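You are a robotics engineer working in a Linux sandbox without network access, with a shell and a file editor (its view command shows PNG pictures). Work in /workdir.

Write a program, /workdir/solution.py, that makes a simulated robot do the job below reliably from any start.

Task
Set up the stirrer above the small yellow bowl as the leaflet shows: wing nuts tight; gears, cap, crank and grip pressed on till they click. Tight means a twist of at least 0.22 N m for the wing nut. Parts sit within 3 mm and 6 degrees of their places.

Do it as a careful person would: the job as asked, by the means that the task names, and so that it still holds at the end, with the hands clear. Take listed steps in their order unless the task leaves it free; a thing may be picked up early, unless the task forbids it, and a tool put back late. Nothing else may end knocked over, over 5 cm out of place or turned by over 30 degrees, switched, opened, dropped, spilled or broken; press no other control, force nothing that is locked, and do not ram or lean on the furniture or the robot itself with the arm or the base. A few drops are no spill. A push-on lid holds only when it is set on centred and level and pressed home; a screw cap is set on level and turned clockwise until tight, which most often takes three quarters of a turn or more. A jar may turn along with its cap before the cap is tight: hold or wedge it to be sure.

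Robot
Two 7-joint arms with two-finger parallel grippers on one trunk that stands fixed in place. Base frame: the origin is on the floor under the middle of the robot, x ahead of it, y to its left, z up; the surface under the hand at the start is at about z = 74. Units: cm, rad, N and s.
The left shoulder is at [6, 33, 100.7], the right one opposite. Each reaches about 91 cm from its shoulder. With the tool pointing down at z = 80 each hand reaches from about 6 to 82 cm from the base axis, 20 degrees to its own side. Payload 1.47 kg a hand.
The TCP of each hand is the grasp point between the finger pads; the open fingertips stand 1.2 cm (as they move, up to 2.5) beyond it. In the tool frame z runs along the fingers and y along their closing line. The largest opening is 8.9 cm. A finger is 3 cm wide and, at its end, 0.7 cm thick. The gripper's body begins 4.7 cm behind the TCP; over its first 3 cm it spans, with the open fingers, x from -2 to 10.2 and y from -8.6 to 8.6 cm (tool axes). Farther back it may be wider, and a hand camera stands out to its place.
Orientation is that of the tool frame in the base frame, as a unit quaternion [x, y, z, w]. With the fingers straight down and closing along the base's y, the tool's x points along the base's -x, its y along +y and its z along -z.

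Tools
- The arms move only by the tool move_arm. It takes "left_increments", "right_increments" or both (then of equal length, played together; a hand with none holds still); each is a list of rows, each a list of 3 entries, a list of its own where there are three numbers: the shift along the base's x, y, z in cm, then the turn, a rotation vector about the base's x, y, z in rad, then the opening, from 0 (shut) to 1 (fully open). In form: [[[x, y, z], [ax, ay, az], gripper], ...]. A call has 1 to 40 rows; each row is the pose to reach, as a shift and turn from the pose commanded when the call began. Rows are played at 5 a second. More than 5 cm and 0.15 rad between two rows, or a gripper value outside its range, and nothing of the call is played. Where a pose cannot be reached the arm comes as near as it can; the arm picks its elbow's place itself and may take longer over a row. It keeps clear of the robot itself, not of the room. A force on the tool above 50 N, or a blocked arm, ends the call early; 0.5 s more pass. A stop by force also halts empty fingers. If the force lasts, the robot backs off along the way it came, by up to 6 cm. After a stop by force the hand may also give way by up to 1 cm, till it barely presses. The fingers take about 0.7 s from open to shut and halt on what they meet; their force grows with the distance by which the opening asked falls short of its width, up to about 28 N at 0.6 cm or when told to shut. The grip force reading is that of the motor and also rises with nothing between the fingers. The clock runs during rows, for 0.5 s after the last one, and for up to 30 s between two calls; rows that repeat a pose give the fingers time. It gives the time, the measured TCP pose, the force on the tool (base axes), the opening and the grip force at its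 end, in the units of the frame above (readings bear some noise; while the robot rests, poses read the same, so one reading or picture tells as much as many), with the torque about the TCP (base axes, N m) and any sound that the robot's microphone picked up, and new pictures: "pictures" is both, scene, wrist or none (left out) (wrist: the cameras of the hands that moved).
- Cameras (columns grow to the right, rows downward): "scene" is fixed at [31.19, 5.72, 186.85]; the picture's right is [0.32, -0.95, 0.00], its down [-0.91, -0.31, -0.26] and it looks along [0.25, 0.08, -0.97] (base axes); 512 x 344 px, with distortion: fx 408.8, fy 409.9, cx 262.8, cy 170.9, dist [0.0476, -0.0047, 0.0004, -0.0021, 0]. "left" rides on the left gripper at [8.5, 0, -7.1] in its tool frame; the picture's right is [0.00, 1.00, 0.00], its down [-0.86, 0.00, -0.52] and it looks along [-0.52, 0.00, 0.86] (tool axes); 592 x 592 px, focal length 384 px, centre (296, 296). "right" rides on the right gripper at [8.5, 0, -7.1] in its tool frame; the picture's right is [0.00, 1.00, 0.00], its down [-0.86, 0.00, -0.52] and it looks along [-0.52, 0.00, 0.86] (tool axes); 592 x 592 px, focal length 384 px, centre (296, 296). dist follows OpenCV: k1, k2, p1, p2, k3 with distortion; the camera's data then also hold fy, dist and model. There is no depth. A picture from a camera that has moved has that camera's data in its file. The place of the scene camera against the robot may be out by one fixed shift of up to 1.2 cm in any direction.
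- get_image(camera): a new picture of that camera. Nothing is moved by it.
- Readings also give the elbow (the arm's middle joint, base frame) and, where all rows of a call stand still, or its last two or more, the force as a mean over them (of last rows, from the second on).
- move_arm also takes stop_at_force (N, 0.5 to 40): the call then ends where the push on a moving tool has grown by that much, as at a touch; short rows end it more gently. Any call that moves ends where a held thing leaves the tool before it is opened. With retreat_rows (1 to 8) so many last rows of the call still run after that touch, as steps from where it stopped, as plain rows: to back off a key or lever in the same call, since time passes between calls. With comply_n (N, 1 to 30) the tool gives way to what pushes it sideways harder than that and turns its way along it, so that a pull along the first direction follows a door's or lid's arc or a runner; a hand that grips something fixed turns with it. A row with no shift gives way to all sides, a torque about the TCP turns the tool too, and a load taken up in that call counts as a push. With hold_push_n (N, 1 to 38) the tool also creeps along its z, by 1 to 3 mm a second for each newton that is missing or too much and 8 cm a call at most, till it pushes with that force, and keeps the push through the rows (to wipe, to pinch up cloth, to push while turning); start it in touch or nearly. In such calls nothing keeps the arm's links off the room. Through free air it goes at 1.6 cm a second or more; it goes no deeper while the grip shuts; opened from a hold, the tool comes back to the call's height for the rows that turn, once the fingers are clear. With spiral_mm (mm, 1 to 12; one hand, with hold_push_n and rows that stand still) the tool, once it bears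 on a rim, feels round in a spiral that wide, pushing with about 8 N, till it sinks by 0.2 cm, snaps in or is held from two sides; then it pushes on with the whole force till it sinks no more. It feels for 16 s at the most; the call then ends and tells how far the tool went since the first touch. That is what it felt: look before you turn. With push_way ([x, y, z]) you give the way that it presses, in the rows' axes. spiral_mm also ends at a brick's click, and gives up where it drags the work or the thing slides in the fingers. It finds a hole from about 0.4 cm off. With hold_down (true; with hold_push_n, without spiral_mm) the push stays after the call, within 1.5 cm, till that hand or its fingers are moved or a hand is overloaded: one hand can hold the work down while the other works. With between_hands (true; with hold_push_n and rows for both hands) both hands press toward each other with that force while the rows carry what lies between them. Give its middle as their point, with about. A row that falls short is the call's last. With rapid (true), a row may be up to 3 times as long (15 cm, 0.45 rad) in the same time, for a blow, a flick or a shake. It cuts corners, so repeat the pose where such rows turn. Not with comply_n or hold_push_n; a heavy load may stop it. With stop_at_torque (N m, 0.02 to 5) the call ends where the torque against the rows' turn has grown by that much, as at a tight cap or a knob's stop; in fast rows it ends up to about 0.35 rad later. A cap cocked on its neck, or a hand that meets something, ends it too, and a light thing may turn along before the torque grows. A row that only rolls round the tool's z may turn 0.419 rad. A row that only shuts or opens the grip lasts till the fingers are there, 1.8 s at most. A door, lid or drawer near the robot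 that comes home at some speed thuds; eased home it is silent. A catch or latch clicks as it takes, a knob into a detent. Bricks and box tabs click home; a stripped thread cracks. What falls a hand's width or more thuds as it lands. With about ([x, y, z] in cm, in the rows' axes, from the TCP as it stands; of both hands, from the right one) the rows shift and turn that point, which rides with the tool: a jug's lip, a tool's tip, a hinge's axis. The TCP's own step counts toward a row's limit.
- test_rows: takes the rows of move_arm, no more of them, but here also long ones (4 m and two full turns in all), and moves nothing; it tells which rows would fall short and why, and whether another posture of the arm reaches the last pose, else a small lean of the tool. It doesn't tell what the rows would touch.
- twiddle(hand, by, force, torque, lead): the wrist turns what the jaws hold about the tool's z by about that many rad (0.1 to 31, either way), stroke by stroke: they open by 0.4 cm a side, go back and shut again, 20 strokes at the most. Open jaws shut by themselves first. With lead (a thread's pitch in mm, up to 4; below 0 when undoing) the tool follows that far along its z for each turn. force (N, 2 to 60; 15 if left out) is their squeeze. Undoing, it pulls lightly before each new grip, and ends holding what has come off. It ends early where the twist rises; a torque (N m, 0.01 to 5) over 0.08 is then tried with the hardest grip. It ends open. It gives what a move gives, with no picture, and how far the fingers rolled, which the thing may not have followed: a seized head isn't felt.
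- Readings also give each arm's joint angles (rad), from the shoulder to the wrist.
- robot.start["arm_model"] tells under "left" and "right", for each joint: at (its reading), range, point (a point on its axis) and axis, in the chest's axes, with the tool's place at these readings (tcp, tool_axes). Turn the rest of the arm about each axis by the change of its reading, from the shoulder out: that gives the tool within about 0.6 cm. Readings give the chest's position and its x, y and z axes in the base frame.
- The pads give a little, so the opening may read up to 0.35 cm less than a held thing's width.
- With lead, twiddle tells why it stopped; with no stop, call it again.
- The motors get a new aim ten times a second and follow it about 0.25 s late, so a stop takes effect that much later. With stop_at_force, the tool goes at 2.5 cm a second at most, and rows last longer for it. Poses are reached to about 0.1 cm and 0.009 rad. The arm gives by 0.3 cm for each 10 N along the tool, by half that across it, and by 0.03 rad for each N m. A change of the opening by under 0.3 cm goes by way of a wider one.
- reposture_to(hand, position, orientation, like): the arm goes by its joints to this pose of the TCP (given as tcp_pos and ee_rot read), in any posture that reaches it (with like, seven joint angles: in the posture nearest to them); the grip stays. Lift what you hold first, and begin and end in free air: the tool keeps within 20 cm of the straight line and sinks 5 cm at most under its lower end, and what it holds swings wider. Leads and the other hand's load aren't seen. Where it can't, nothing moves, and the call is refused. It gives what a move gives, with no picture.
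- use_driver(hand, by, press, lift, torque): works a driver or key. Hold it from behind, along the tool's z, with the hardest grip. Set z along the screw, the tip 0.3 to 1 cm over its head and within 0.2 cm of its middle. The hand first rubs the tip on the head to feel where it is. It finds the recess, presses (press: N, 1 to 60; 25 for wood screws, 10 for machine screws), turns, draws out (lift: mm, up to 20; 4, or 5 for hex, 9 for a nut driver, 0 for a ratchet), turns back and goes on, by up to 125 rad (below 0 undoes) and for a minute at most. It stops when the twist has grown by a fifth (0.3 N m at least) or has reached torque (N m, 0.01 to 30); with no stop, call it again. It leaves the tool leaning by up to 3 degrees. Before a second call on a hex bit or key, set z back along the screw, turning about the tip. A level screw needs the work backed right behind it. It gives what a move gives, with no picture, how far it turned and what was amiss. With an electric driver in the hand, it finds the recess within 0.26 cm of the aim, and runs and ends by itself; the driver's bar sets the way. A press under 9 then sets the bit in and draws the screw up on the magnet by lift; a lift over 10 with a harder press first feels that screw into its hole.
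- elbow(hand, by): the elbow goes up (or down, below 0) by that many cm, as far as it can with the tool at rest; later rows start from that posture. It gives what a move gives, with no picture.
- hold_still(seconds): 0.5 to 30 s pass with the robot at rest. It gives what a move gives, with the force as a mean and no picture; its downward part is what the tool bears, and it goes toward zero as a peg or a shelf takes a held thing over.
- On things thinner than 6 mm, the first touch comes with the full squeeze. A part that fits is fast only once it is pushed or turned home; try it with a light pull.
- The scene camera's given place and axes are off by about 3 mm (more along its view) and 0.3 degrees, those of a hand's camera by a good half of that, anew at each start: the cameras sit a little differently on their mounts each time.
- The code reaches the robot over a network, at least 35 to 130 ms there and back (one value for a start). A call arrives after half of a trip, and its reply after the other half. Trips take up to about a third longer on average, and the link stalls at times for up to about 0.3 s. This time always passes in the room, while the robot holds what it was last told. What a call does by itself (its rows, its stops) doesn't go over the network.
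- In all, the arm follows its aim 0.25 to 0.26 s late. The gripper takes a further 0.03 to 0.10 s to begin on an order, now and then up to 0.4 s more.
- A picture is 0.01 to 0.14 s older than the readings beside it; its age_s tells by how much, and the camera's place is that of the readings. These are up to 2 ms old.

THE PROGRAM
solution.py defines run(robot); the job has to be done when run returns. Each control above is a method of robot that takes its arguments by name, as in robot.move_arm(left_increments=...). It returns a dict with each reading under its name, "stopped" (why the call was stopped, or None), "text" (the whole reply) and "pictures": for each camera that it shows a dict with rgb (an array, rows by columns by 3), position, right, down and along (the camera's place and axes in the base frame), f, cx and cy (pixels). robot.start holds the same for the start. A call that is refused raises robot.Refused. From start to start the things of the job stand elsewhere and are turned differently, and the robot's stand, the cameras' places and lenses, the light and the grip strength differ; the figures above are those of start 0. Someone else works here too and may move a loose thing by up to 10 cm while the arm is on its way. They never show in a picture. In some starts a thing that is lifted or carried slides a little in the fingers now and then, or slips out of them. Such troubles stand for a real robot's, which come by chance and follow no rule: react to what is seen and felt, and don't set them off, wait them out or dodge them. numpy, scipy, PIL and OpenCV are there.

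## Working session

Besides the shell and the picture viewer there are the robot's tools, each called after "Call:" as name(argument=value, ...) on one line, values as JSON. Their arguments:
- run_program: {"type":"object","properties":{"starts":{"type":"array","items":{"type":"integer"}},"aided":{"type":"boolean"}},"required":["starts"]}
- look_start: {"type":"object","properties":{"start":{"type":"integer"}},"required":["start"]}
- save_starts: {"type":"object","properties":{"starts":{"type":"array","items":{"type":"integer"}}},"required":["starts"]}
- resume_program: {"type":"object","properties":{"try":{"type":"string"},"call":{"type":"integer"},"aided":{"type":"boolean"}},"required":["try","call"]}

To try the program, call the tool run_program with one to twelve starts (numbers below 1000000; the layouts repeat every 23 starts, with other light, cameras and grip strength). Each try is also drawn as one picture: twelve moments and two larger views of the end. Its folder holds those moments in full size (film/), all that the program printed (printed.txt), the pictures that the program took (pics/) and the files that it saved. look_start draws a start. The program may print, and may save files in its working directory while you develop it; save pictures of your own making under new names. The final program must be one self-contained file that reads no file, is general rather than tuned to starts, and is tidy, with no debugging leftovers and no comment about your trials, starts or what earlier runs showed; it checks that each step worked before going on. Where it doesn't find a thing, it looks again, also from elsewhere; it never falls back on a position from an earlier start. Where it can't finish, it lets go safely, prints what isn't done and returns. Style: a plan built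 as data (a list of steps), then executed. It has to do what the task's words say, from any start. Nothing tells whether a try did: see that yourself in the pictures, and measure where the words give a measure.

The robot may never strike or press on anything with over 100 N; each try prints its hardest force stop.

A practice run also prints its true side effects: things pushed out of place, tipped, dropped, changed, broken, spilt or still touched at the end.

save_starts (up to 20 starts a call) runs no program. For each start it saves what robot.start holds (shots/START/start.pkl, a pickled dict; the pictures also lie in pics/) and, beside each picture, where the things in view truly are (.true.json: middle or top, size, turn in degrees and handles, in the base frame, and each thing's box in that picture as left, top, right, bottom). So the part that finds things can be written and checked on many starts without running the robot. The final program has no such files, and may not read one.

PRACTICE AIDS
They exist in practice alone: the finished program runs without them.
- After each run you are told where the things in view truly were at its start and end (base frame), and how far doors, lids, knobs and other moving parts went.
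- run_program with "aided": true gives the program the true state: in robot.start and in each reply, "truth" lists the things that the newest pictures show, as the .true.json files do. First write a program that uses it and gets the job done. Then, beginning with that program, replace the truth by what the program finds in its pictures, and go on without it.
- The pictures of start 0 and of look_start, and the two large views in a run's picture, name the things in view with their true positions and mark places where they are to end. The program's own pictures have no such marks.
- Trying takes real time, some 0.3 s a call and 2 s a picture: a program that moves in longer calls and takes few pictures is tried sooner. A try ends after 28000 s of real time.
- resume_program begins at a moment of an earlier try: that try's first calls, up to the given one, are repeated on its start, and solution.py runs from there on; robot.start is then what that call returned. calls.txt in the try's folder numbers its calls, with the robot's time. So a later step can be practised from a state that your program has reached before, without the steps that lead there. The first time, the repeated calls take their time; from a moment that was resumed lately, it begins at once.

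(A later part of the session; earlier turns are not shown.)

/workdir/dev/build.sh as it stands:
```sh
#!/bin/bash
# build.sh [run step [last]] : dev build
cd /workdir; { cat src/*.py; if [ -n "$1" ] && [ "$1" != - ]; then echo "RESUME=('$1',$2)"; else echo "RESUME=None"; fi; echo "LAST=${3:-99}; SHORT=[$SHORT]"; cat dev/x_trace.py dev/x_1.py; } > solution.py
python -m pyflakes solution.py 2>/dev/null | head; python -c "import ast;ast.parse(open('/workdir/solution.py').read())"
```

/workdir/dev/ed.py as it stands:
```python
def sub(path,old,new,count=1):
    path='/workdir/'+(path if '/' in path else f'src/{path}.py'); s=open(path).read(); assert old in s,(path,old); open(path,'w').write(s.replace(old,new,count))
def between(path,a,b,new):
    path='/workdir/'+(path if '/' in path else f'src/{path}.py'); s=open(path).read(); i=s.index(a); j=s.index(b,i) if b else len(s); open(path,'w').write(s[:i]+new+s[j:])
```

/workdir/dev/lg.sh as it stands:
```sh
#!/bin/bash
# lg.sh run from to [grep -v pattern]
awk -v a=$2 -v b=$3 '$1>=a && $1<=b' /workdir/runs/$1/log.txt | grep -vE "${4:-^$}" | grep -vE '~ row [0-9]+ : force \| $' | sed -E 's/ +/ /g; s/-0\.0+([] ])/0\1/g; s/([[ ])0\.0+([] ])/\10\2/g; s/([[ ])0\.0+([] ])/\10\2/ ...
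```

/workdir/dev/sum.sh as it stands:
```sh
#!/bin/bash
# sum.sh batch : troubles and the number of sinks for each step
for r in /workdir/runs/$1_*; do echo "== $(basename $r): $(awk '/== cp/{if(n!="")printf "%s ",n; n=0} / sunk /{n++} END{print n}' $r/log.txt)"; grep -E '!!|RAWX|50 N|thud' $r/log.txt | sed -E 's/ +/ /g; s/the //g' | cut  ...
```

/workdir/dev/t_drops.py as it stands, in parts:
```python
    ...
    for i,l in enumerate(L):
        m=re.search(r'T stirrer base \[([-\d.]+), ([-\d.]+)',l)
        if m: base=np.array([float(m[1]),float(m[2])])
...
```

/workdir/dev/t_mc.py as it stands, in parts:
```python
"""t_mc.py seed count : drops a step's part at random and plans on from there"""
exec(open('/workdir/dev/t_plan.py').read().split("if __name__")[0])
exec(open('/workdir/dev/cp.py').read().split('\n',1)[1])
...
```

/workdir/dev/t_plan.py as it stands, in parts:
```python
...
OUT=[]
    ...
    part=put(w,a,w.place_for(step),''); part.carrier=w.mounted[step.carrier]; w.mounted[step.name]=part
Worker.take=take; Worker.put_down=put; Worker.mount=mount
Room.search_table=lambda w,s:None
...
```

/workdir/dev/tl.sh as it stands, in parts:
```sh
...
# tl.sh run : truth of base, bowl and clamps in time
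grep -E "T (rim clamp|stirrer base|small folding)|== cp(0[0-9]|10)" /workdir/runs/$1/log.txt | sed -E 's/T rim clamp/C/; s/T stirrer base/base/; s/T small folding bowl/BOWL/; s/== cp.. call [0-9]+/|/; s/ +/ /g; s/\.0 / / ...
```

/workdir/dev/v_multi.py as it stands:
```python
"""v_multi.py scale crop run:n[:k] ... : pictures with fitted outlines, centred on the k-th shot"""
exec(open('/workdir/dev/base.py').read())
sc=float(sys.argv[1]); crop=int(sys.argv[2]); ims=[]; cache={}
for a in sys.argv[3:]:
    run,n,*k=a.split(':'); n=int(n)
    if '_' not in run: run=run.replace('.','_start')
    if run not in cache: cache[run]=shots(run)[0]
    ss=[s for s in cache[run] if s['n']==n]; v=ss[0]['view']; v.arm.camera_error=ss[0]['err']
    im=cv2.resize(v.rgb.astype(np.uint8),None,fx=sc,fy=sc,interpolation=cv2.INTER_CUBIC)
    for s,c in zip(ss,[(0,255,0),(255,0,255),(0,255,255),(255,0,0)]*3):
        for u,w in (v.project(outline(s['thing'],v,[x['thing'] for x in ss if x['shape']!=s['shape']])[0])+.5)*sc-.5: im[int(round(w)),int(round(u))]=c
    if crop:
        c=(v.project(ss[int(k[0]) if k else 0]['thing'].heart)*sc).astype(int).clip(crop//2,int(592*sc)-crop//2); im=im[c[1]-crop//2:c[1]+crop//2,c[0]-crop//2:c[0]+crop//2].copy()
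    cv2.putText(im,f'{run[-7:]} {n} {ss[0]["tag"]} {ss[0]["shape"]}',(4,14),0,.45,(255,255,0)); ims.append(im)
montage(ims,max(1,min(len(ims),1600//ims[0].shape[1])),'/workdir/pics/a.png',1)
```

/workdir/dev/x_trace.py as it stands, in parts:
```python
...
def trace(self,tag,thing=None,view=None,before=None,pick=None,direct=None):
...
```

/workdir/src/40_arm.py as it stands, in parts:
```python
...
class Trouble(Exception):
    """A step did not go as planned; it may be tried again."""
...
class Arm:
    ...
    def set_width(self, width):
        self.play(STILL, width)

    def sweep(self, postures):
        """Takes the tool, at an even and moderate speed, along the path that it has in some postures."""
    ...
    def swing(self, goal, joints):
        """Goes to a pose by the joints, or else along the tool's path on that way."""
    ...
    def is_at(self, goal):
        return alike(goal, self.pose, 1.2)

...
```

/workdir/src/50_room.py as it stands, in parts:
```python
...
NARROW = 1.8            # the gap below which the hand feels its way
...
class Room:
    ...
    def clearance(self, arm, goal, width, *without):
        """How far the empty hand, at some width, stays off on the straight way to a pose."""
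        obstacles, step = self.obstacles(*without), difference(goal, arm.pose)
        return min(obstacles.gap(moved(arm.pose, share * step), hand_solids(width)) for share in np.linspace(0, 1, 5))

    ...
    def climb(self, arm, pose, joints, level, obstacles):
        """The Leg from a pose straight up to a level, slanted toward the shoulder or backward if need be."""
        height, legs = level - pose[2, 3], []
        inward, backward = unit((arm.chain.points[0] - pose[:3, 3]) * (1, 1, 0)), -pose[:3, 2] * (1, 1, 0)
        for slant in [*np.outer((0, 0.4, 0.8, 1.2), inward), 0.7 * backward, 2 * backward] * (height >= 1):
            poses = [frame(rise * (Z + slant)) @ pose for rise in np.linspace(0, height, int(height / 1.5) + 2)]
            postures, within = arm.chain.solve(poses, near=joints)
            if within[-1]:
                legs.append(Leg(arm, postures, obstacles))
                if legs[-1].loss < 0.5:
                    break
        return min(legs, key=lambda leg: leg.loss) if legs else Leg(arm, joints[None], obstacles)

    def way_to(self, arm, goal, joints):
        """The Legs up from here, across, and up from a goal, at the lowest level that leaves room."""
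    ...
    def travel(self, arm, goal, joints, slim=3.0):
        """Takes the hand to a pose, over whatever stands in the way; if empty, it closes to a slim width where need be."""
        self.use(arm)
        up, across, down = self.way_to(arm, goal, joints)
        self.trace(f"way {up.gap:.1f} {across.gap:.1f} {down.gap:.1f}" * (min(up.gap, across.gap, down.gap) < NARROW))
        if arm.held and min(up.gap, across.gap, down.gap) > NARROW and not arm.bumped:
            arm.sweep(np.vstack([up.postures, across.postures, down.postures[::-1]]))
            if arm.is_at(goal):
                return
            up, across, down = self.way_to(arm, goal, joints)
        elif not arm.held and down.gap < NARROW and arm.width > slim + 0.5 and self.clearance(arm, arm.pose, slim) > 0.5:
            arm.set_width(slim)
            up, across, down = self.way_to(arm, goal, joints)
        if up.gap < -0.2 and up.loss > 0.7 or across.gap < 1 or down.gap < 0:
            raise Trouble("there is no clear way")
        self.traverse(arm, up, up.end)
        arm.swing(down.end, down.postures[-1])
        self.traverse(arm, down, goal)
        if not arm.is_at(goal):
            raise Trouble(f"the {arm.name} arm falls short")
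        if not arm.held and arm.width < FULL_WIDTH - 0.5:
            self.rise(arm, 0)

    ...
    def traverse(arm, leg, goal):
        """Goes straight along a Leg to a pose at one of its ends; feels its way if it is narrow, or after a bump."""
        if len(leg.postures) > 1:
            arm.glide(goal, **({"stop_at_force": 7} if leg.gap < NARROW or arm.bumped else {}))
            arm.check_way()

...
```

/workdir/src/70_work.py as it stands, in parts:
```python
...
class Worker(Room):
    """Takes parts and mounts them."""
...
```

```bash
cd /workdir; export OMP_NUM_THREADS=1 OPENBLAS_NUM_THREADS=1; cat > /tmp/e4.py <<'E'
from ed import *
sub('50_room','''        for slant in [*np.outer((0, 0.4, 0.8, 1.2), inward), 0.7 * backward, 2 * backward] * (height >= 1):
''','''        slants = [*np.outer((0, 0.4, 0.8, 1.2), inward), 0.7 * backward, 2 * backward] if height >= 1 else []
        for slant in slants:
''')
sub('50_room','''        self.trace(f"way {up.gap:.1f} {across.gap:.1f} {down.gap:.1f}" * (min(up.gap, across.gap, down.gap) < NARROW))
''','''        self.trace(f"way {up.gap:.1f} {across.gap:.1f} {down.gap:.1f}" * bool(min(up.gap, across.gap, down.gap) < NARROW))
''')
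sub('dev/t_plan.py','''Worker.take=take;''','''Room.trace=lambda w,t,*a,**k: t.startswith('way') and OUT.append('{'+t[4:]+'}!')
Worker.take=take;''')
E
PYTHONPATH=dev python /tmp/e4.py; timeout 560 python dev/t_plan.py 0 1 2 3 4 5 6 7 8 9 10 11 2>&1 | cut -c1-360; cat /tmp/det.txt | cut -c1-220
```

```text
0: [bri0r 0.0c0.1/0.0c0.0*[50  6]]{3.0 3.0 1.4}![whi4l 0.5c3.4{0.3 3.0 3.0}!/0.5c0.5*[50 30]][bow0l 0.6c1.5/0.6c1.5]36s [win1r 0.0c1.1/0.0c0.1*[50  0]][win0l 0.0c0.1/0.0c0.0]3s [win0r 0.0c0.0/0.0c0.0*[47  3]][win0l 0.0c0.1/0.0c0.2]3s {3.0 2.9 0.4}![cap0l 0.0c0.1{1.4 3.0 3.0}!/0.0c0.0]1s [cra1r 0.1c0.2/0.1c0.1*[47  0]][cra1l 0.2c0.3/0.2c0.2]3s total 65s
1: [win0l 0.0c0.1/0.0c0.1*[ 38 -12]][bow1l 0.6c1.5/0.6c1.5]17s !glide[pil0l 0.4c0.6/0.4c0.3]3s [win0l 0.0c0.4{1.3 3.0 3.0}!/0.0c0.0]1s [whi0l 0.6c0.7/1.0c1.2]4s {3.0 2.2 1.0}![red2l 0.4c1.0{-0.1 2.9 3.0}!/0.4c0.5*[44 36]]{3.0 3.0 0.7}![red0l 0.5c0.6{1.5 3.0 3.0}!/1.0c1.2]14s total 51s
2: [bri0l 0.0c0.1/0.0c0.1*[65 66]][bow1l 0.6c1.5/0.6c1.5]13s [whi2l 0.4c0.9/0.3c0.4*[35 63]][whi0l 0.7c0.6/0.8c0.8]7s [gri0l 0.2c0.1{1.2 3.0 3.0}!/0.2c0.1]2s total 31s
3: [red2l 0.6c1.9/0.2c0.2*[56 72]][bow0l 0.6c1.5/0.6c1.5]27s [bri0l 0.2c0.2{1.6 3.0 3.0}!/0.2c0.1]1s [win0l 0.0c0.1{1.7 3.0 3.0}!/0.0c0.1]0s {3.0 3.0 -0.1}![whi0l 0.9c1.2/0.6c0.4]2s [red0l 0.3c0.4/1.3c1.9]3s [cra1r 0.3c0.3/0.3c0.3*[35 -9]][cra0l 0.2c0.2/0.2c0.2]3s total 44s
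4: [bri0l 0.0c0.1/0.0c0.1*[56 60]][bow1l 0.6c1.5/0.6c1.5]13s [spa0l 0.0c0.1{1.7 2.9 3.0}!/0.0c0.0]2s {3.0 3.0 1.8}![spa0l 0.2c0.2{0.7 3.0 3.0}!/0.2c0.1]1s [whi0l 0.2c0.2/1.2c1.7]3s [red1l 0.5c1.4{-0.1 2.1 3.0}!/1.5c3.5]5s [cap0r 0.0c0.1{1.6 3.0 3.0}!/0.0c0.1]1s total 33s
5: [bow0l 0.6c1.6/0.6c1.5]5s [pil0l 0.0c0.0{1.7 3.0 3.0}!/0.0c0.1]1s [bri0l 0.2c0.3{1.6 3.0 3.0}!/0.2c0.1]1s [win0l 0.4c0.2/0.4c0.4*[32 63]][win0l 0.0c0.1/0.0c0.1]4s [red1l 0.3c0.8{0.9 3.0 3.0}!/1.3c1.9]2s [cra3l 0.3c1.0/1.3c3.6*[32 66]][cra1l 0.2c0.3/0.2c0.2]6s total 27s
6: [whi0l 0.2c0.1{3.0 3.0 1.0}!/0.3c0.6*[38  9]][bri0l 0.0c0.1{3.0 2.4 1.5}!/0.0c0.2*[68 66]][bow1l 0.7c1.5/0.7c1.5]24s [red1l 0.3c1.0{0.5 3.0 3.0}!/1.5c3.4]5s total 46s
7: [bri0r 0.0c0.1/0.0c0.1*[ 71 -24]][bow1l 0.6c1.5/0.6c1.5]13s [rim0r 0.0c0.0{1.6 2.8 3.0}!/0.0c0.1]1s {3.0 3.0 1.7}![whi0l 0.2c0.5/1.3c1.7]2s [red0l 0.9c2.2/0.6c0.5]5s total 32s
8: [bri0r 0.0c0.1/0.0c0.0*[ 62 -33]][bow1l 0.6c1.5/0.6c1.5]12s [win0r 0.0c0.1/0.0c0.0*[44 -9]]{1.3 3.0 3.0}![win0l 0.0c0.1/0.0c0.0]3s [win0r 0.2c0.1/0.2c0.1*[44 -9]]{1.2 3.0 3.0}![win0l 0.0c0.1/0.0c0.0]3s [whi2l 0.4c1.0/0.3c0.2*[32 66]][whi0l 0.7c0.8/0.8c0.7]6s [red3l 0.3c1.2/0.3c0.3*[47 63]][red0l 0.5c0.4/1.0c1.1]7s total 43s
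9: [rim3l 0.0c0.4{2.5 3.0 0.7}!/0.0c0.9*[55 39]]{1.5 3.0 2.0}![whi4l 0.3c2.9/0.0c0.2*[44 33]]{3.0 2.9 0.6}![bow0l 0.6c1.5/0.6c1.5]37s [rim3l 0.0c1.1{0.7 3.0 3.0}!/0.0c0.2]2s {3.0 3.0 1.8}![red0l 0.5c0.8/1.0c1.2]4s [cra0r 0.2c0.2/0.3c0.4*[42 -8]][cra0l 0.2c0.2/0.2c0.2]3s total 61s
10: [bri0l 0.0c0.1/0.0c0.0*[35  6]][bow1l 0.6c1.5/0.6c1.5]12s [pil0r 0.2c0.2{1.8 3.0 3.0}!/0.2c0.1]1s [spa0l 0.0c0.0{1.7 3.0 3.0}!/0.0c0.0]1s [red0l 0.7c0.9{0.7 3.0 3.0}!/0.8c0.8]2s [cap0l 0.0c0.1{1.2 3.0 3.0}!/0.0c0.0]1s [cra3r 0.3c1.0!glide/1.4c2.3*[40 -8]]{1.6 3.0 3.0}![cra0l 0.2c0.2/0.2c0.1]4s total 32s
11: [bri0l 0.0c0.1/0.0c0.1*[50 66]][spa0l 0.2c0.1{3.0 3.0 1.3}!/0.2c0.2*[47 36]]{1.6 3.0 3.0}![bow0l 0.6c1.5/0.6c1.5]24s [red0l 0.6c2.0/0.2c0.3*[35 63]]{3.0 3.0 0.4}![whi1l 0.5c2.1{1.3 3.0 3.0}!/1.5c4.1]15s {0.8 3.0 3.0}![red0l 0.7c0.6/0.8c0.8]5s total 54s
start94 L2 n=21 0.08 -0.25 0.16 -0.27 re49 !red beater[-0.1 -0.7 -0.9]
start115 L0 n=21 0.23 -0.35 0.15 -0.28 gr48
start119 L4 n=21 0.18 -0.29 0.11 -0.21 wi49 wi41
start122 L7 n=21 0.23 -0.33 0.16 -0.29 
start123 L8 n=21 0.24 -0.38 0.23 -0.36 wi39
start125 L10 n=21 0.21 -0.29 0.17 -0.26 wi47
start128 L13 n=21 0.19 -0.33 0.21 -0.33 wi40
start137 L22 n=21 0.15 -0.28 0.14 -0.23 
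start105 L13 n=21 0.25 -0.33 0.20 -0.29 
start114 L22 n=21 0.22 -0.31 0.19 -0.28 
```

```bash
cd /workdir; export OMP_NUM_THREADS=1 OPENBLAS_NUM_THREADS=1; cat > /tmp/e5.py <<'E'
from ed import *
between('50_room','''        if arm.held and min(up.gap, across.gap, down.gap) > NARROW and not arm.bumped:''','''        self.traverse(arm, down, goal)''','''        if not arm.held and down.gap < NARROW and arm.width > slim + 0.5 and self.clearance(arm, arm.pose, slim) > 0.5:
            arm.set_width(slim)
            up, across, down = self.way_to(arm, goal, joints)
        if up.gap < -0.2 and up.loss > 0.7 or across.gap < 1 or down.gap < 0:
            raise Trouble("there is no clear way")
        self.traverse(arm, up, up.end)
        if arm.held:
            arm.sweep(across.postures)
        if not (arm.held and arm.is_at(down.end)):
            arm.swing(down.end, down.postures[-1])
''')
E
PYTHONPATH=dev python /tmp/e5.py; (timeout 400 python dev/t_plan.py 12 13 14 15 16 17 > /tmp/p1.txt 2>&1 &); timeout 500 python dev/t_plan.py 18 19 20 21 22 > /tmp/p2.txt 2>&1; sleep 45; cat /tmp/p1.txt /tmp/p2.txt | grep -oE "^[0-9]+:|!![a-zA-Z ]*|total.*|Error.*|\{[-0-9. ]*-[0-9. ]*\}" | tr '\n' ' '; dev/build.sh
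```

```text
12: total 54s 13: total 46s 14: {-0.4 3.0 3.0} total 43s 15: total 44s 16: total 38s 17: total 35s 18: total 36s 19: total 34s 20: total 54s 21: {-0.5 3.0 2.7} total 56s 22: total 46s 
```

Call:
run_program(starts=[139,141,143,144,147,149,150,152], aided=true)

```text
start 139: the program ran to its end; ended at 1206 s after 641 calls; force stops 0; side effects: none; picture: runs/029_start139/film.png
truly, at the start (base frame, cm): stirrer base middle [62.9, 22.0, 81.7], turned -85.0 degrees; small folding bowl middle [44.5, 55.1, 78.1], turned 139.0 degrees; stirrer bridge middle [34.4, 20.9, 74.6], turned -90.0 degrees; red beater middle [71.0, 51.3, 75.7], turned -91.0 degrees; long pillar middle [72.9, -13.4, 78.1], turned -120.0 degrees; rim clamp middle [71.1, -6.2, 74.5], turned -156.0 degrees; short spacer middle [40.3, -23.9, 75.1], turned -117.0 degrees; white beater middle [46.3, 36.7, 75.7], turned 5.0 degrees; long pillar middle [63.0, -26.8, 75.0], turned -178.0 degrees; rim clamp middle [52.6, 1.0, 74.5], turned 70.0 degrees; short spacer middle [41.2, 8.9, 75.1], turned -166.0 degrees; wing nut middle [46.0, 23.0, 75.1], turned 92.0 degrees; wing nut middle [69.8, 1.5, 75.1], turned -70.0 degrees; beater gear middle [47.3, 15.8, 75.0], turned 97.0 degrees; beater gear middle [41.2, 1.0, 75.0], turned 155.0 degrees; spindle cap middle [34.5, -25.6, 74.7], turned -116.0 degrees
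truly, at the end (base frame, cm): stirrer base middle [62.8, 22.0, 81.7], turned -85.0 degrees; small folding bowl middle [62.8, 22.1, 79.5], turned 116.0 degrees; stirrer bridge middle [62.8, 22.1, 87.3], turned -86.0 degrees; long pillar middle [61.8, 34.7, 79.5], turned -147.0 degrees; rim clamp middle [61.9, 33.6, 84.0], turned -85.0 degrees; wing nut middle [61.8, 34.8, 89.0], turned -30.0 degrees; beater gear middle [63.0, 19.3, 90.3], turned 77.0 degrees; beater gear middle [62.7, 24.9, 90.3], turned -127.0 degrees; spindle cap middle [62.7, 24.9, 92.1], turned -111.0 degrees; stirrer crank middle [63.2, 17.0, 93.5], turned -86.0 degrees; crank grip middle [63.4, 14.4, 95.6], turned 70.0 degrees
the stirrer is set up

start 141: the program ran to its end; ended at 1017 s after 526 calls; force stops 0; side effects: none; picture: runs/029_start141/film.png
truly, at the start (base frame, cm): stirrer base middle [50.0, 20.0, 81.7], turned -90.0 degrees; small folding bowl middle [41.2, 58.4, 78.1], turned -134.0 degrees; stirrer bridge middle [31.1, 24.2, 74.6], turned -87.0 degrees; red beater middle [51.6, 41.0, 75.7], turned -1.0 degrees; long pillar middle [63.5, -14.6, 78.1], turned 56.0 degrees; rim clamp middle [46.9, -27.9, 74.5], turned 123.0 degrees; short spacer middle [62.8, 24.1, 75.1], turned 120.0 degrees; white beater middle [62.6, 50.9, 75.7], turned 16.0 degrees; long pillar middle [45.2, -18.1, 78.1], turned -128.0 degrees; rim clamp middle [64.7, -2.0, 74.5], turned 82.0 degrees; short spacer middle [36.5, -21.9, 75.1], turned 87.0 degrees; wing nut middle [49.0, -12.4, 75.1], turned 43.0 degrees; wing nut middle [43.2, -4.2, 75.1], turned -53.0 degrees; beater gear middle [32.2, -4.9, 75.0], turned -141.0 degrees; beater gear middle [35.0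, -14.6, 75.0], turned 42.0 degrees; spindle cap middle [38.2, -30.2, 74.7], turned 51.0 degrees
truly, at the end (base frame, cm): stirrer base middle [49.9, 20.0, 81.7], turned -90.0 degrees; small folding bowl middle [49.8, 20.1, 79.5], turned 79.0 degrees; stirrer bridge middle [49.9, 20.0, 87.3], turned -90.0 degrees; red beater middle [49.9, 17.2, 84.9], turned -173.0 degrees; long pillar middle [49.8, 7.3, 79.5], turned 114.0 degrees; rim clamp middle [49.9, 8.6, 84.0], turned 90.0 degrees; short spacer middle [50.0, 32.8, 85.6], turned 99.0 degrees; white beater middle [49.9, 22.7, 84.4], turned -62.0 degrees; long pillar middle [50.0, 32.8, 79.5], turned -23.0 degrees; rim clamp middle [50.0, 31.5, 84.0], turned -90.0 degrees; wing nut middle [49.8, 7.2, 89.0], turned 63.0 degrees; beater gear middle [49.9, 17.2, 90.3], turned -98.0 degrees; beater gear middle [49.9, 22.7, 90.3], turned 37.0 degrees; spindle cap middle [49.9, 22.7, 92.1], turned 140.0 degrees; stirrer crank middle [49.9, 14.9, 93.5], turned -90.0 degrees; crank grip middle [49.9, 12.2, 95.7], turned -12.0 degrees
the stirrer is set up

start 143: the program ran to its end; ended at 1337 s after 694 calls; force stops 0; side effects: none; picture: runs/029_start143/film.png
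truly, at the start (base frame, cm): stirrer base middle [52.2, 30.6, 81.7], turned -91.0 degrees; small folding bowl middle [36.8, 69.2, 78.1], turned 177.0 degrees; stirrer bridge middle [35.6, 34.6, 74.6], turned -76.0 degrees; red beater middle [64.8, 48.1, 75.7], turned -27.0 degrees; long pillar middle [66.3, 29.6, 78.1], turned -131.0 degrees; rim clamp middle [48.0, -11.6, 74.5], turned 67.0 degrees; short spacer middle [67.9, -10.4, 75.1], turned -4.0 degrees; white beater middle [57.3, 72.6, 75.7], turned -84.0 degrees; long pillar middle [64.8, 18.8, 78.1], turned -128.0 degrees; rim clamp middle [30.7, -15.7, 74.5], turned -41.0 degrees; short spacer middle [48.5, -2.2, 75.1], turned -149.0 degrees; wing nut middle [36.3, -23.2, 75.1], turned 8.0 degrees; wing nut middle [74.1, -4.7, 75.1], turned -34.0 degrees; beater gear middle [39.4, 4.8, 75.0], turned -143.0 degrees; beater gear middle [65.0, 8.5, 75.0], turned 39.0 degrees; spindle cap middle [34.6, 11.8, 74.7], turned 24.0 degrees
truly, at the end (base frame, cm): stirrer base middle [52.1, 30.6, 81.7], turned -91.0 degrees; small folding bowl middle [52.2, 30.7, 79.5], turned 71.0 degrees; stirrer bridge middle [52.2, 30.6, 87.3], turned 90.0 degrees; red beater middle [52.2, 27.8, 84.9], turned -150.0 degrees; long pillar middle [52.0, 17.7, 79.5], turned 129.0 degrees; white beater middle [52.2, 33.3, 84.4], turned -119.0 degrees; long pillar middle [52.3, 43.3, 79.5], turned -90.0 degrees; wing nut middle [52.3, 43.4, 89.0], turned -17.0 degrees; wing nut middle [52.0, 17.8, 89.0], turned -125.0 degrees; beater gear middle [52.2, 27.8, 90.3], turned -97.0 degrees; beater gear middle [52.2, 33.3, 90.3], turned 63.0 degrees; spindle cap middle [52.2, 33.3, 92.1], turned 60.0 degrees; stirrer crank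 middle [52.2, 25.5, 93.5], turned -90.0 degrees; crank grip middle [52.2, 22.8, 95.7], turned -36.0 degrees
the stirrer is set up

start 144: the program ran to its end; ended at 1125 s after 600 calls; force stops 0; side effects: none; picture: runs/029_start144/film.png
truly, at the start (base frame, cm): stirrer base middle [61.0, 17.9, 81.7], turned -82.0 degrees; small folding bowl middle [45.5, 53.5, 78.1], turned 98.0 degrees; stirrer bridge middle [45.1, 15.7, 74.6], turned -82.0 degrees; red beater middle [46.2, 31.2, 75.7], turned 54.0 degrees; long pillar middle [42.8, -27.1, 78.1], turned 59.0 degrees; rim clamp middle [68.5, -17.7, 74.5], turned 130.0 degrees; short spacer middle [72.0, -27.8, 75.1], turned -114.0 degrees; white beater middle [39.1, 30.5, 76.3], turned -101.0 degrees; long pillar middle [34.2, 3.0, 78.1], turned -126.0 degrees; rim clamp middle [48.1, -19.5, 74.5], turned 0.0 degrees; short spacer middle [40.0, -6.2, 75.1], turned 147.0 degrees; wing nut middle [34.8, -23.4, 75.1], turned 15.0 degrees; wing nut middle [36.7, -18.2, 75.1], turned 90.0 degrees; beater gear middle [73.4, -5.3, 75.0], turned -99.0 degrees; beater gear middle [59.9, -34.9, 75.0], turned -17.0 degrees; spindle cap middle [49.8, -6.7, 74.7], turned -27.0 degrees
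truly, at the end (base frame, cm): stirrer base middle [60.8, 17.9, 81.7], turned -83.0 degrees; small folding bowl middle [60.9, 18.1, 79.5], turned 72.0 degrees; stirrer bridge middle [60.8, 17.9, 87.3], turned 97.0 degrees; red beater middle [61.1, 15.2, 84.9], turned 144.0 degrees; long pillar middle [62.4, 5.3, 79.5], turned 135.0 degrees; white beater middle [60.5, 20.8, 84.4], turned -34.0 degrees; long pillar middle [59.2, 30.6, 79.5], turned -149.0 degrees; wing nut middle [62.4, 5.2, 89.0], turned 76.0 degrees; wing nut middle [59.3, 30.6, 89.0], turned 137.0 degrees; beater gear middle [60.5, 20.8, 90.3], turned -49.0 degrees; beater gear middle [61.1, 15.2, 90.3], turned -4.0 degrees; spindle cap middle [60.5, 20.8, 92.1], turned 5.0 degrees; stirrer crank middle [61.4, 12.9, 93.5], turned -83.0 degrees; crank grip middle [61.8, 10.3, 95.7], turned 35.0 degrees
the stirrer is set up

start 147: the program ran to its end; ended at 1214 s after 620 calls; force stops 0; side effects: none; picture: runs/029_start147/film.png
truly, at the start (base frame, cm): stirrer base middle [57.8, 15.7, 81.7], turned 97.0 degrees; small folding bowl middle [45.5, 51.6, 78.1], turned 44.0 degrees; stirrer bridge middle [74.8, 18.1, 74.6], turned -89.0 degrees; red beater middle [82.9, 47.7, 75.7], turned -161.0 degrees; long pillar middle [49.9, -28.0, 78.1], turned -145.0 degrees; rim clamp middle [55.5, -7.5, 74.5], turned -179.0 degrees; short spacer middle [46.2, -14.1, 75.1], turned -32.0 degrees; long pillar middle [61.4, -16.5, 78.1], turned 93.0 degrees; rim clamp middle [44.2, 11.3, 74.5], turned 98.0 degrees; short spacer middle [43.5, 4.1, 75.1], turned 54.0 degrees; wing nut middle [49.9, -34.6, 75.1], turned 135.0 degrees; wing nut middle [48.3, -5.6, 75.1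], turned -170.0 degrees; beater gear middle [74.1, -15.0, 75.0], turned -23.0 degrees; beater gear middle [40.3, -16.7, 75.0], turned -180.0 degrees; spindle cap middle [39.5, -6.5, 74.7], turned 150.0 degrees; stirrer crank middle [79.3, -24.4, 75.6], turned -31.0 degrees
truly, at the end (base frame, cm): stirrer base middle [57.7, 15.6, 81.7], turned 96.0 degrees; small folding bowl middle [57.6, 15.7, 79.5], turned -27.0 degrees; stirrer bridge middle [57.7, 15.5, 87.3], turned -84.0 degrees; red beater middle [57.9, 12.8, 84.9], turned 162.0 degrees; long pillar middle [59.0, 2.8, 79.5], turned -60.0 degrees; short spacer middle [59.0, 2.8, 85.6], turned 1.0 degrees; white beater middle [57.4, 18.3, 84.4], turned -147.0 degrees; rim clamp middle [58.9, 4.1, 84.0], turned 97.0 degrees; wing nut middle [59.0, 2.9, 89.0], turned 179.0 degrees; wing nut middle [56.3, 28.3, 89.0], turned 154.0 degrees; beater gear middle [57.9, 12.8, 90.3], turned 16.0 degrees; beater gear middle [57.4, 18.3, 90.3], turned 164.0 degrees; spindle cap middle [57.4, 18.3, 92.1], turned 157.0 degrees; stirrer crank middle [58.1, 10.5, 93.5], turned -85.0 degrees; crank grip middle [58.4, 7.8, 95.7], turned -142.0 degrees
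the stirrer is set up

start 149: the program ran to its end; ended at 1062 s after 553 calls; force stops 0; side effects: none; picture: runs/029_start149/film.png
truly, at the start (base frame, cm): stirrer base middle [50.0, 15.0, 81.7], turned -90.0 degrees; small folding bowl middle [39.4, 50.0, 78.1], turned 109.0 degrees; stirrer bridge middle [34.6, 16.5, 74.6], turned -90.0 degrees; red beater middle [65.5, 38.2, 75.8], turned -44.0 degrees; long pillar middle [45.4, -14.8, 78.1], turned 150.0 degrees; rim clamp middle [28.5, 3.1, 74.5], turned 88.0 degrees; short spacer middle [40.1, 12.6, 75.1], turned -5.0 degrees; white beater middle [67.0, 42.8, 75.6], turned 139.0 degrees; long pillar middle [43.5, -21.1, 78.1], turned 17.0 degrees; rim clamp middle [45.7, -37.9, 74.5], turned -168.0 degrees; short spacer middle [64.8, -3.5, 75.1], turned 169.0 degrees; wing nut middle [33.7, -23.7, 75.1], turned 179.0 degrees; wing nut middle [45.8, -4.9, 75.1], turned -83.0 degrees; beater gear middle [35.7, -8.2, 75.0], turned -17.0 degrees; beater gear middle [45.5, -30.2, 75.0], turned -124.0 degrees; spindle cap middle [65.6, -22.7, 74.7], turned 3.0 degrees
truly, at the end (base frame, cm): stirrer base middle [50.0, 15.0, 81.7], turned -90.0 degrees; small folding bowl middle [50.1, 15.0, 79.5], turned 93.0 degrees; stirrer bridge middle [50.1, 15.0, 87.3], turned -90.0 degrees; long pillar middle [50.0, 27.9, 79.5], turned -143.0 degrees; wing nut middle [50.0, 2.2, 89.0], turned -70.0 degrees; beater gear middle [50.1, 17.8, 90.3], turned -16.0 degrees; beater gear middle [50.0, 12.2, 90.3], turned -81.0 degrees; spindle cap middle [50.1, 17.8, 92.1], turned 153.0 degrees; stirrer crank middle [50.0, 9.9, 93.5], turned -90.0 degrees; crank grip middle [50.0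, 7.2, 95.7], turned -126.0 degrees
the stirrer is set up

start 150: the program ran to its end; ended at 1038 s after 567 calls; force stops 0; side effects: none; picture: runs/029_start150/film.png
truly, at the start (base frame, cm): stirrer base middle [55.0, 15.0, 81.7], turned -90.0 degrees; small folding bowl middle [41.6, 52.0, 78.1], turned -32.0 degrees; stirrer bridge middle [39.0, 15.0, 74.6], turned -90.0 degrees; red beater middle [48.7, 32.1, 76.3], turned 22.0 degrees; long pillar middle [77.0, -26.4, 78.1], turned -27.0 degrees; rim clamp middle [67.5, 21.4, 74.5], turned 43.0 degrees; short spacer middle [38.6, -3.0, 75.1], turned 108.0 degrees; white beater middle [72.4, 50.8, 75.7], turned -55.0 degrees; long pillar middle [47.7, -3.2, 78.1], turned 98.0 degrees; rim clamp middle [75.1, -18.8, 74.5], turned -100.0 degrees; short spacer middle [53.1, -20.4, 75.1], turned -82.0 degrees; wing nut middle [34.4, -36.4, 75.1], turned 13.0 degrees; wing nut middle [49.0, -9.5, 75.1], turned 152.0 degrees; beater gear middle [56.4, -31.7, 75.0], turned 151.0 degrees; beater gear middle [41.7, -22.6, 75.0], turned -76.0 degrees; spindle cap middle [73.7, -11.4, 74.7], turned 5.0 degrees
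truly, at the end (base frame, cm): stirrer base middle [54.9, 15.1, 81.7], turned -90.0 degrees; small folding bowl middle [55.0, 15.3, 79.5], turned -60.0 degrees; stirrer bridge middle [54.9, 15.1, 87.3], turned -90.0 degrees; red beater middle [54.9, 12.3, 84.9], turned 55.0 degrees; long pillar middle [54.9, 2.3, 79.5], turned -55.0 degrees; rim clamp middle [54.9, 26.6, 84.0], turned -91.0 degrees; white beater middle [54.9, 17.9, 84.4], turned -154.0 degrees; long pillar middle [55.0, 27.8, 79.5], turned 55.0 degrees; rim clamp middle [54.9, 3.5, 84.0], turned 86.0 degrees; wing nut middle [54.9, 2.3, 89.0], turned -53.0 degrees; wing nut middle [55.0, 27.9, 89.0], turned 132.0 degrees; beater gear middle [54.9, 12.3, 90.3], turned 82.0 degrees; beater gear middle [54.9, 17.9, 90.3], turned -34.0 degrees; spindle cap middle [54.9, 17.9, 92.1], turned 65.0 degrees; stirrer crank middle [54.9, 9.9, 93.5], turned -89.0 degrees; crank grip middle [55.0, 7.3, 95.7], turned -27.0 degrees
the stirrer is set up

start 152: the program ran to its end; ended at 1133 s after 558 calls; force stops 0; side effects: none; picture: runs/029_start152/film.png
truly, at the start (base frame, cm): stirrer base middle [50.0, 25.0, 81.7], turned -90.0 degrees; small folding bowl middle [43.0, 57.2, 78.1], turned 169.0 degrees; stirrer bridge middle [33.6, 26.5, 74.6], turned -91.0 degrees; red beater middle [65.7, 26.5, 75.7], turned -8.0 degrees; long pillar middle [62.1, 15.3, 78.1], turned 89.0 degrees; rim clamp middle [26.5, 19.1, 74.5], turned 83.0 degrees; short spacer middle [60.4, 20.9, 75.1], turned 174.0 degrees; white beater middle [66.2, 42.3, 75.7], turned -173.0 degrees; long pillar middle [39.5, 18.1, 78.1], turned -12.0 degrees; rim clamp middle [37.2, 5.9, 74.5],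 turned 165.0 degrees; short spacer middle [32.9, -18.5, 75.1], turned -134.0 degrees; wing nut middle [45.2, 3.0, 75.1], turned 80.0 degrees; wing nut middle [69.1, -6.9, 75.1], turned -158.0 degrees; beater gear middle [69.2, 4.4, 75.0], turned 161.0 degrees; beater gear middle [53.6, -23.8, 75.0], turned -66.0 degrees; spindle cap middle [44.1, -12.0, 74.7], turned 141.0 degrees
truly, at the end (base frame, cm): stirrer base middle [49.8, 24.9, 81.7], turned -90.0 degrees; small folding bowl middle [49.9, 25.0, 79.5], turned 123.0 degrees; stirrer bridge middle [49.8, 24.9, 87.3], turned -91.0 degrees; red beater middle [49.9, 22.1, 84.9], turned -76.0 degrees; long pillar middle [49.9, 37.8, 79.5], turned 17.0 degrees; short spacer middle [49.9, 37.8, 85.6], turned 148.0 degrees; white beater middle [49.9, 27.6, 84.4], turned -123.0 degrees; rim clamp middle [50.0, 36.5, 84.0], turned -91.0 degrees; wing nut middle [49.9, 37.7, 89.0], turned 132.0 degrees; wing nut middle [49.8, 12.1, 89.0], turned 149.0 degrees; beater gear middle [49.9, 27.6, 90.3], turned 170.0 degrees; beater gear middle [49.9, 22.1, 90.3], turned -31.0 degrees; spindle cap middle [49.9, 27.6, 92.1], turned -172.0 degrees; stirrer crank middle [49.9, 19.7, 93.5], turned -90.0 degrees; crank grip middle [49.9, 17.1, 95.6], turned -101.0 degrees
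the stirrer is set up
```

```bash
cd /workdir; dev/sum.sh 029 | cut -c1-420; for r in runs/029_*; do echo "$(basename $r) $(grep -E "mounted bowl|T small folding|T stirrer base|route.* bowl" $r/log.txt | sed -E 's/ +/ /g; s/T small folding bowl/B/; s/T stirrer base/b/; s/, / /g; s/route.*bowl (....).*hold (.).*/\1\2/; s/mounted bowl d(\[[^]]*\]).*/M\1/; s/\] -?[0-9]+\.0 [0-9]+/]/' | awk '{$1=""; if($0!=p)print; p=$0}' | grep -vE " (78\.1|8[0-9]\.[0-9]|9[0-9]\.[0-9])\]" | tr -d '\n' | cut -c1-230)"; done; grep -h askew runs/029_*/log.txt | awk '{printf "%s ",$3}'
```

```text
== 029_start139: 2 8 5 4 6 6 3 10 19 1 2 2 3 3 6 3 3
 818 !! fingers missed white beater; 891 !! there is no clear way; 1082 !! cap does not go on;
== 029_start141: 2 3 5 3 3 3 3 10 1 1 2 2 3 3 2 3 3
 362 !! fingers missed bridge;
== 029_start143: 2 6 3 3 3 3 3 9 4 1 2 2 3 3 5 3 3
 77 !! bowl is not where it was; 323 !! bridge slipped out; 550 ~ | heard: thud; 550 !! wing nut slipped out; 967 !! crank slipped out;
== 029_start144: 2 3 4 6 7 3 3 18 7 6 2 2 3 3 2 3 3
 888 !! fingers missed red beater;
== 029_start147: 2 6 9 3 4 3 3 10 1 1 2 2 3 3 20 3 3
== 029_start149: 2 5 3 3 3 3 3 9 1 1 2 4 3 5 2 3 3
 144 !! bowl is not where it was;
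== 029_start150: 2 3 3 10 3 3 5 14 1 1 2 2 5 3 2 3 3
 312 !! fingers missed spacer; 603 ~ row 14 : held thing left tool | heard: thud; 603 !! wing nut slipped out;
== 029_start152: 2 15 3 3 3 4 3 9 1 1 2 2 3 3 6 3 3
029_start139  left1 B [62.9 22.1 79.5] M[0.04 0.11 -0.03] B [62.8 22.1 79.5]
029_start141  left0 B [49.9 20.0 79.5] M[-0.05 0.03 0.02] B [49.9 20.1 79.5] B [49.8 20.1 79.5]
029_start143  left1 left0 B [52.2 30.7 79.5] M[0.01 0.01 0.03] B [52.1 30.7 79.5]
029_start144  left1 B [45.4 53.5 78.2] B [61.1 18.0 79.5] M[0.12 0.13 0.03] B [61.1 18.1 79.5] B [60.9 18.1 79.5]
029_start147  left0 B [57.8 15.7 79.5] M[0.00 0.07 -0.03] B [57.8 15.8 79.5] B [57.6 15.6 79.5] B [57.6 15.7 79.5]
029_start149  left1 left0 B [50.1 15.0 79.5] M[0.11 -0.05 -0.03] B [50.1 15.0 79.5]
029_start150  left1 B [55.0 15.1 79.5] M[0.11 0.07 -0.00] B [55.0 15.2 79.5] B [55.0 15.3 79.5] B [54.9 15.3 79.5]
029_start152  left1 B [43.2 57.1 78.3] B [50.1 25.1 79.5] M[0.13 0.07 0.03] B [50.0 25.1 79.5] B [49.9 25.0 79.5]
-1.7 0.8 -1.2 0.9 -0.4 1.4 -0.7 1.7 -1.3 1.6 0.0 1.0 -2.0 -0.0 -1.6 1.2 -1.5 2.2 -1.5 2.2 -0.8 1.1 -0.2 1.4 -1.7 -2.6 -1.3 -2.3 -0.5 1.4 -0.5 1.4 
```

```bash
cd /workdir; dev/lg.sh 029_start139 795 900 ' T |stirrer|carrier' | cut -c1-120; echo; dev/lg.sh 029_start139 1035 1090 ' T |stirrer ' | cut -c1-110; echo; dev/lg.sh 029_start141 345 372 ' T '; echo; dev/lg.sh 029_start144 868 905 ' T '; echo;  dev/lg.sh 029_start150 296 322 ' T '
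```

```text
799 hover white beater d[-.02 -.08 0][0 .1 .8] edge .59 col .78 #49
807 closed white beater w .76 F[0 -.1 .1]
807 anchor white beater d[.06 -.03 0][0 0 0] edge .11 col .31 #50
818 search 20 
818 !! the fingers missed the white beater
818 route 2.0 white beater left True hold 0 cost .27 steep .23 open 2.8 at [46.4 33.2 76.0]
818 way 3.0 3.0 1.4
828 hover white beater d[.06 .07 0][0 -.1 -.6] edge .39 col .73 #51
837 closed white beater w .76 F[0 -.1 .2]
837 anchor white beater d[-.01 .16 0][0 0 0] edge .40 col .17 #52
838 way 1.7 3.0 3.0
857 held white beater d[0 .01 0][0 0 0] edge .29 col .50 #53
861 above white beater d[-.05 .02 -.02][.1 -.1 .1] w .76 F[.9 -.4 .4]
863 sunk white beater d[-.02 -.01 -.02][.1 -.1 .1] w .76 F[-.3 .1 -.3]
868 sunk white beater d[0 -.02 .14][-.2 .3 -.3] w .76 F[-.9 -.5 .2]
874 mounted white beater d[-.02 -.06 .07][.5 -.1 0] edge .75 col .88 #54
874 == cp11 call 447 red beater
874 route red beater left False hold 3 cost 1.11 steep .02 open 2.5 at [67.9 51.7 76.0]
882 hover red beater d[.13 -.03 0][.1 0 -5.2] edge .51 col .77 #55
889 closed red beater w .58 F[0 -.1 -.2]
889 anchor red beater d[.05 0 0][0 0 0] edge .53 col .82 #56
891 way .1 .9 3.0
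891 !! there is no clear way

1038 closed cap w 1.58 F[.2 .1 .2]
1038 anchor cap d[-.02 .06 0][0 0 0] edge .58 col .90 #71
1046 held cap d[-.01 .03 0][0 0 0] edge .71 col .89 #72
1046 carrier tips d[-.06 .02 0][0 0 0] edge .17 #72
1051 above cap d[-.01 .09 -.04][0 .2 -.2] w 1.58 F[-.2 .1 -.2]
1053 sunk cap d[.18 .07 .11][-.1 -.3 .2] w 1.58 F[1.4 -.6 2.4]
1054 sunk cap d[.16 .04 1.07][-.3 -.4 0] w 1.58 F[1.9 -.6 .9]
1056 pressed 10 cap d[.63 .08 .24][-.4 -.9 .2] w 1.58 F[4.4 -1.0 6.6]
1058 pressed 14 cap d[.75 .06 .02][-.3 -1.3 .2] w 1.58 F[7.4 -1.4 11.4]
1060 pressed 20 cap d[.80 .05 -.34][-.6 -1.3 .2] w 1.58 F[5.1 -1.3 17.4]
1062 way -.1 3.0 3.0
1066 held cap d[-.01 .01 .02][0 0 0] edge .43 col .83 #73
1066 carrier tips d[.05 .01 0][0 0 0] edge .35 #73
1071 above cap d[-.01 .02 -.04][0 0 .1] w 1.58 F[.7 .8 -.3]
1073 sunk cap d[.01 0 .03][.2 .1 .1] w 1.58 F[.2 -.6 .9]
1074 sunk cap d[.03 -.02 1.08][0 0 0] w 1.58 F[-.2 -.2 .8]
1076 pressed 10 cap d[.15 -.06 .42][0 -.2 .1] w 1.58 F[-1.0 .3 8.0]
1078 pressed 14 cap d[.31 -.16 .17][-.1 -.5 -.1] w 1.58 F[0 -.5 11.5]
1080 pressed 20 cap d[.38 -.29 -.36][-.2 -.6 -.2] w 1.58 F[-.4 -1.6 16.5]
1082 !! the cap does not go on
1088 held cap d[-.55 .31 -.04][14.1 23.9 .1] edge .68 col .92 #74

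345 hover bridge d[-.02 .07 0][0 0 0] edge .90 #32
353 closed bridge w 6.58 F[1.8 .5 1.0]
362 search 20 
362 !! the fingers missed the bridge
362 route .3 bridge left True hold 0 cost .14 steep .20 open 7.2 at [28.6 19.4 74.0]
365 hover bridge d[-.02 .08 0][0 0 .1] edge .90 #33
372 closed bridge w 5.20 F[-.2 -.1 .1]
372 anchor bridge d[-.01 0 0][0 0 .3] edge .81 #34

868 hover red beater d[.01 .05 0][.1 -.1 -1.5] edge .45 col .88 #55
878 closed red beater w .75 F[-.3 -.1 .1]
878 anchor red beater d[0 0 0][0 0 0] edge 0 col 0 #56
888 search 20 
888 !! the fingers missed the red beater
888 route 5.1 red beater left True hold 1 cost 1.71 steep .52 open 6.0 at [48.4 29.1 76.0]
899 hover red beater d[0 .01 0][.1 -.1 -1.5] edge .54 col .83 #57

297 hover spacer d[-.05 .05 0][0 0 0] edge .81 col .86 #24
303 closed spacer w .01 F[0 0 .1]
312 search 20 
312 !! the fingers missed the spacer
312 route .1 spacer left True hold 0 cost .06 steep 0 open 4.2 at [33.8 -10.5 74.0]
315 hover spacer d[-.04 -.02 0][0 0 0] edge .83 col .87 #25
320 closed spacer w 2.20 F[.3 -.1 .7]
320 anchor spacer d[.06 .01 .01][0 0 0] edge .78 col .80 #26
```

```bash
cd /workdir; export OMP_NUM_THREADS=1 OPENBLAS_NUM_THREADS=1; dev/lg.sh 029_start139 891 935 'stirrer|carrier|sunk' | cut -c1-120; dev/lg.sh 029_start139 1020 1135 'sunk|stirrer|pressed|above' | grep -E " T (white|spindle)|mounted|route|snap|carrier" | cut -c1-120; python dev/v_multi.py 1.3 380 029.139:50 029.144:56 029.139:71 029.139:72:2 029.139:73:2 029.139:74 029.139:77:2 029.139:78
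```

```text
891 way .1 .9 3.0
891 !! there is no clear way
902 T red beater [41.7, 42.7, 79.8] 107.0 126
902 held red beater d[-.05 -.05 .47][2.9 -2.9 0] edge .30 col .10 #57
905 down red beater d[.06 -.13 1.42][0 -.2 .2] w .60 F[-.4 -.8 .4]
912 search 20 
912 route 1.7 red beater left True hold 0 cost .86 steep .72 open 2.8 at [43.7 44.6 76.0]
912 way 3.0 3.0 1.5
923 hover red beater d[-.10 -.06 0][0 0 -.6] edge .72 col .84 #58
933 closed red beater w .82 F[-.3 -.2 .3]
933 anchor red beater d[-.05 -.04 0][0 0 0] edge .55 col .30 #59
934 way .9 2.9 3.0
1026 ~ row 5 : force | heard: snap
1030 T white beater [63.3, 24.8, 85.0] 16.0 14
1030 mounted gear d[.05 -.05 .04][0 .3 0] edge .36 col .81 #69
1030 carrier tips d[.11 -.05 0][0 0 0] edge .42 #69
1030 route .3 cap left True hold 0 cost .26 steep 0 open 3.6 at [34.6 -25.6 74.0]
1046 T spindle cap [62.6, 24.7, 97.6] -55.0 0
1046 carrier tips d[-.06 .02 0][0 0 0] edge .17 #72
1066 T white beater [62.6, 24.9, 84.4] 53.0 0
1066 T spindle cap [62.8, 24.8, 97.9] -86.0 3
1066 carrier tips d[.05 .01 0][0 0 0] edge .35 #73
1088 T white beater [62.6, 24.9, 84.4] 49.0 0
1088 T spindle cap [38.4, 8.7, 80.0] -79.0 41
1102 route .1 cap left True hold 0 cost .07 steep 0 open 3.6 at [37.6 9.3 74.0]
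1118 T spindle cap [62.8, 25.1, 97.5] -110.0 0
1118 carrier tips d[-.03 -.01 0][0 0 0] edge .41 #77
1129 ~ | heard: snap
1133 T white beater [62.7, 24.9, 84.4] 49.0 0
1133 T spindle cap [62.7, 24.9, 92.1] -111.0 0
1133 mounted cap d[-.01 -.06 0][.1 0 0] edge .69 col .67 #78
1133 carrier tips d[0 0 0][0 0 0] edge 0 #78
1133 route .3 crank left True hold 0 cost .20 steep .22 open 4.2 at [52.3 -13.5 74.4]Traceback (most recent call last):
  File "/workdir/dev/v_multi.py", line 13, in <module>
    c=(v.project(ss[int(k[0]) if k else 0]['thing'].heart)*sc).astype(int).clip(crop//2,int(592*sc)-crop//2); im=im[c[1]-crop//2:c[1]+crop//2,c[0]-crop//2:c[0]+crop//2].copy()
                 ~~^^^^^^^^^^^^^^^^^^^^^^^
IndexError: list index out of range
```

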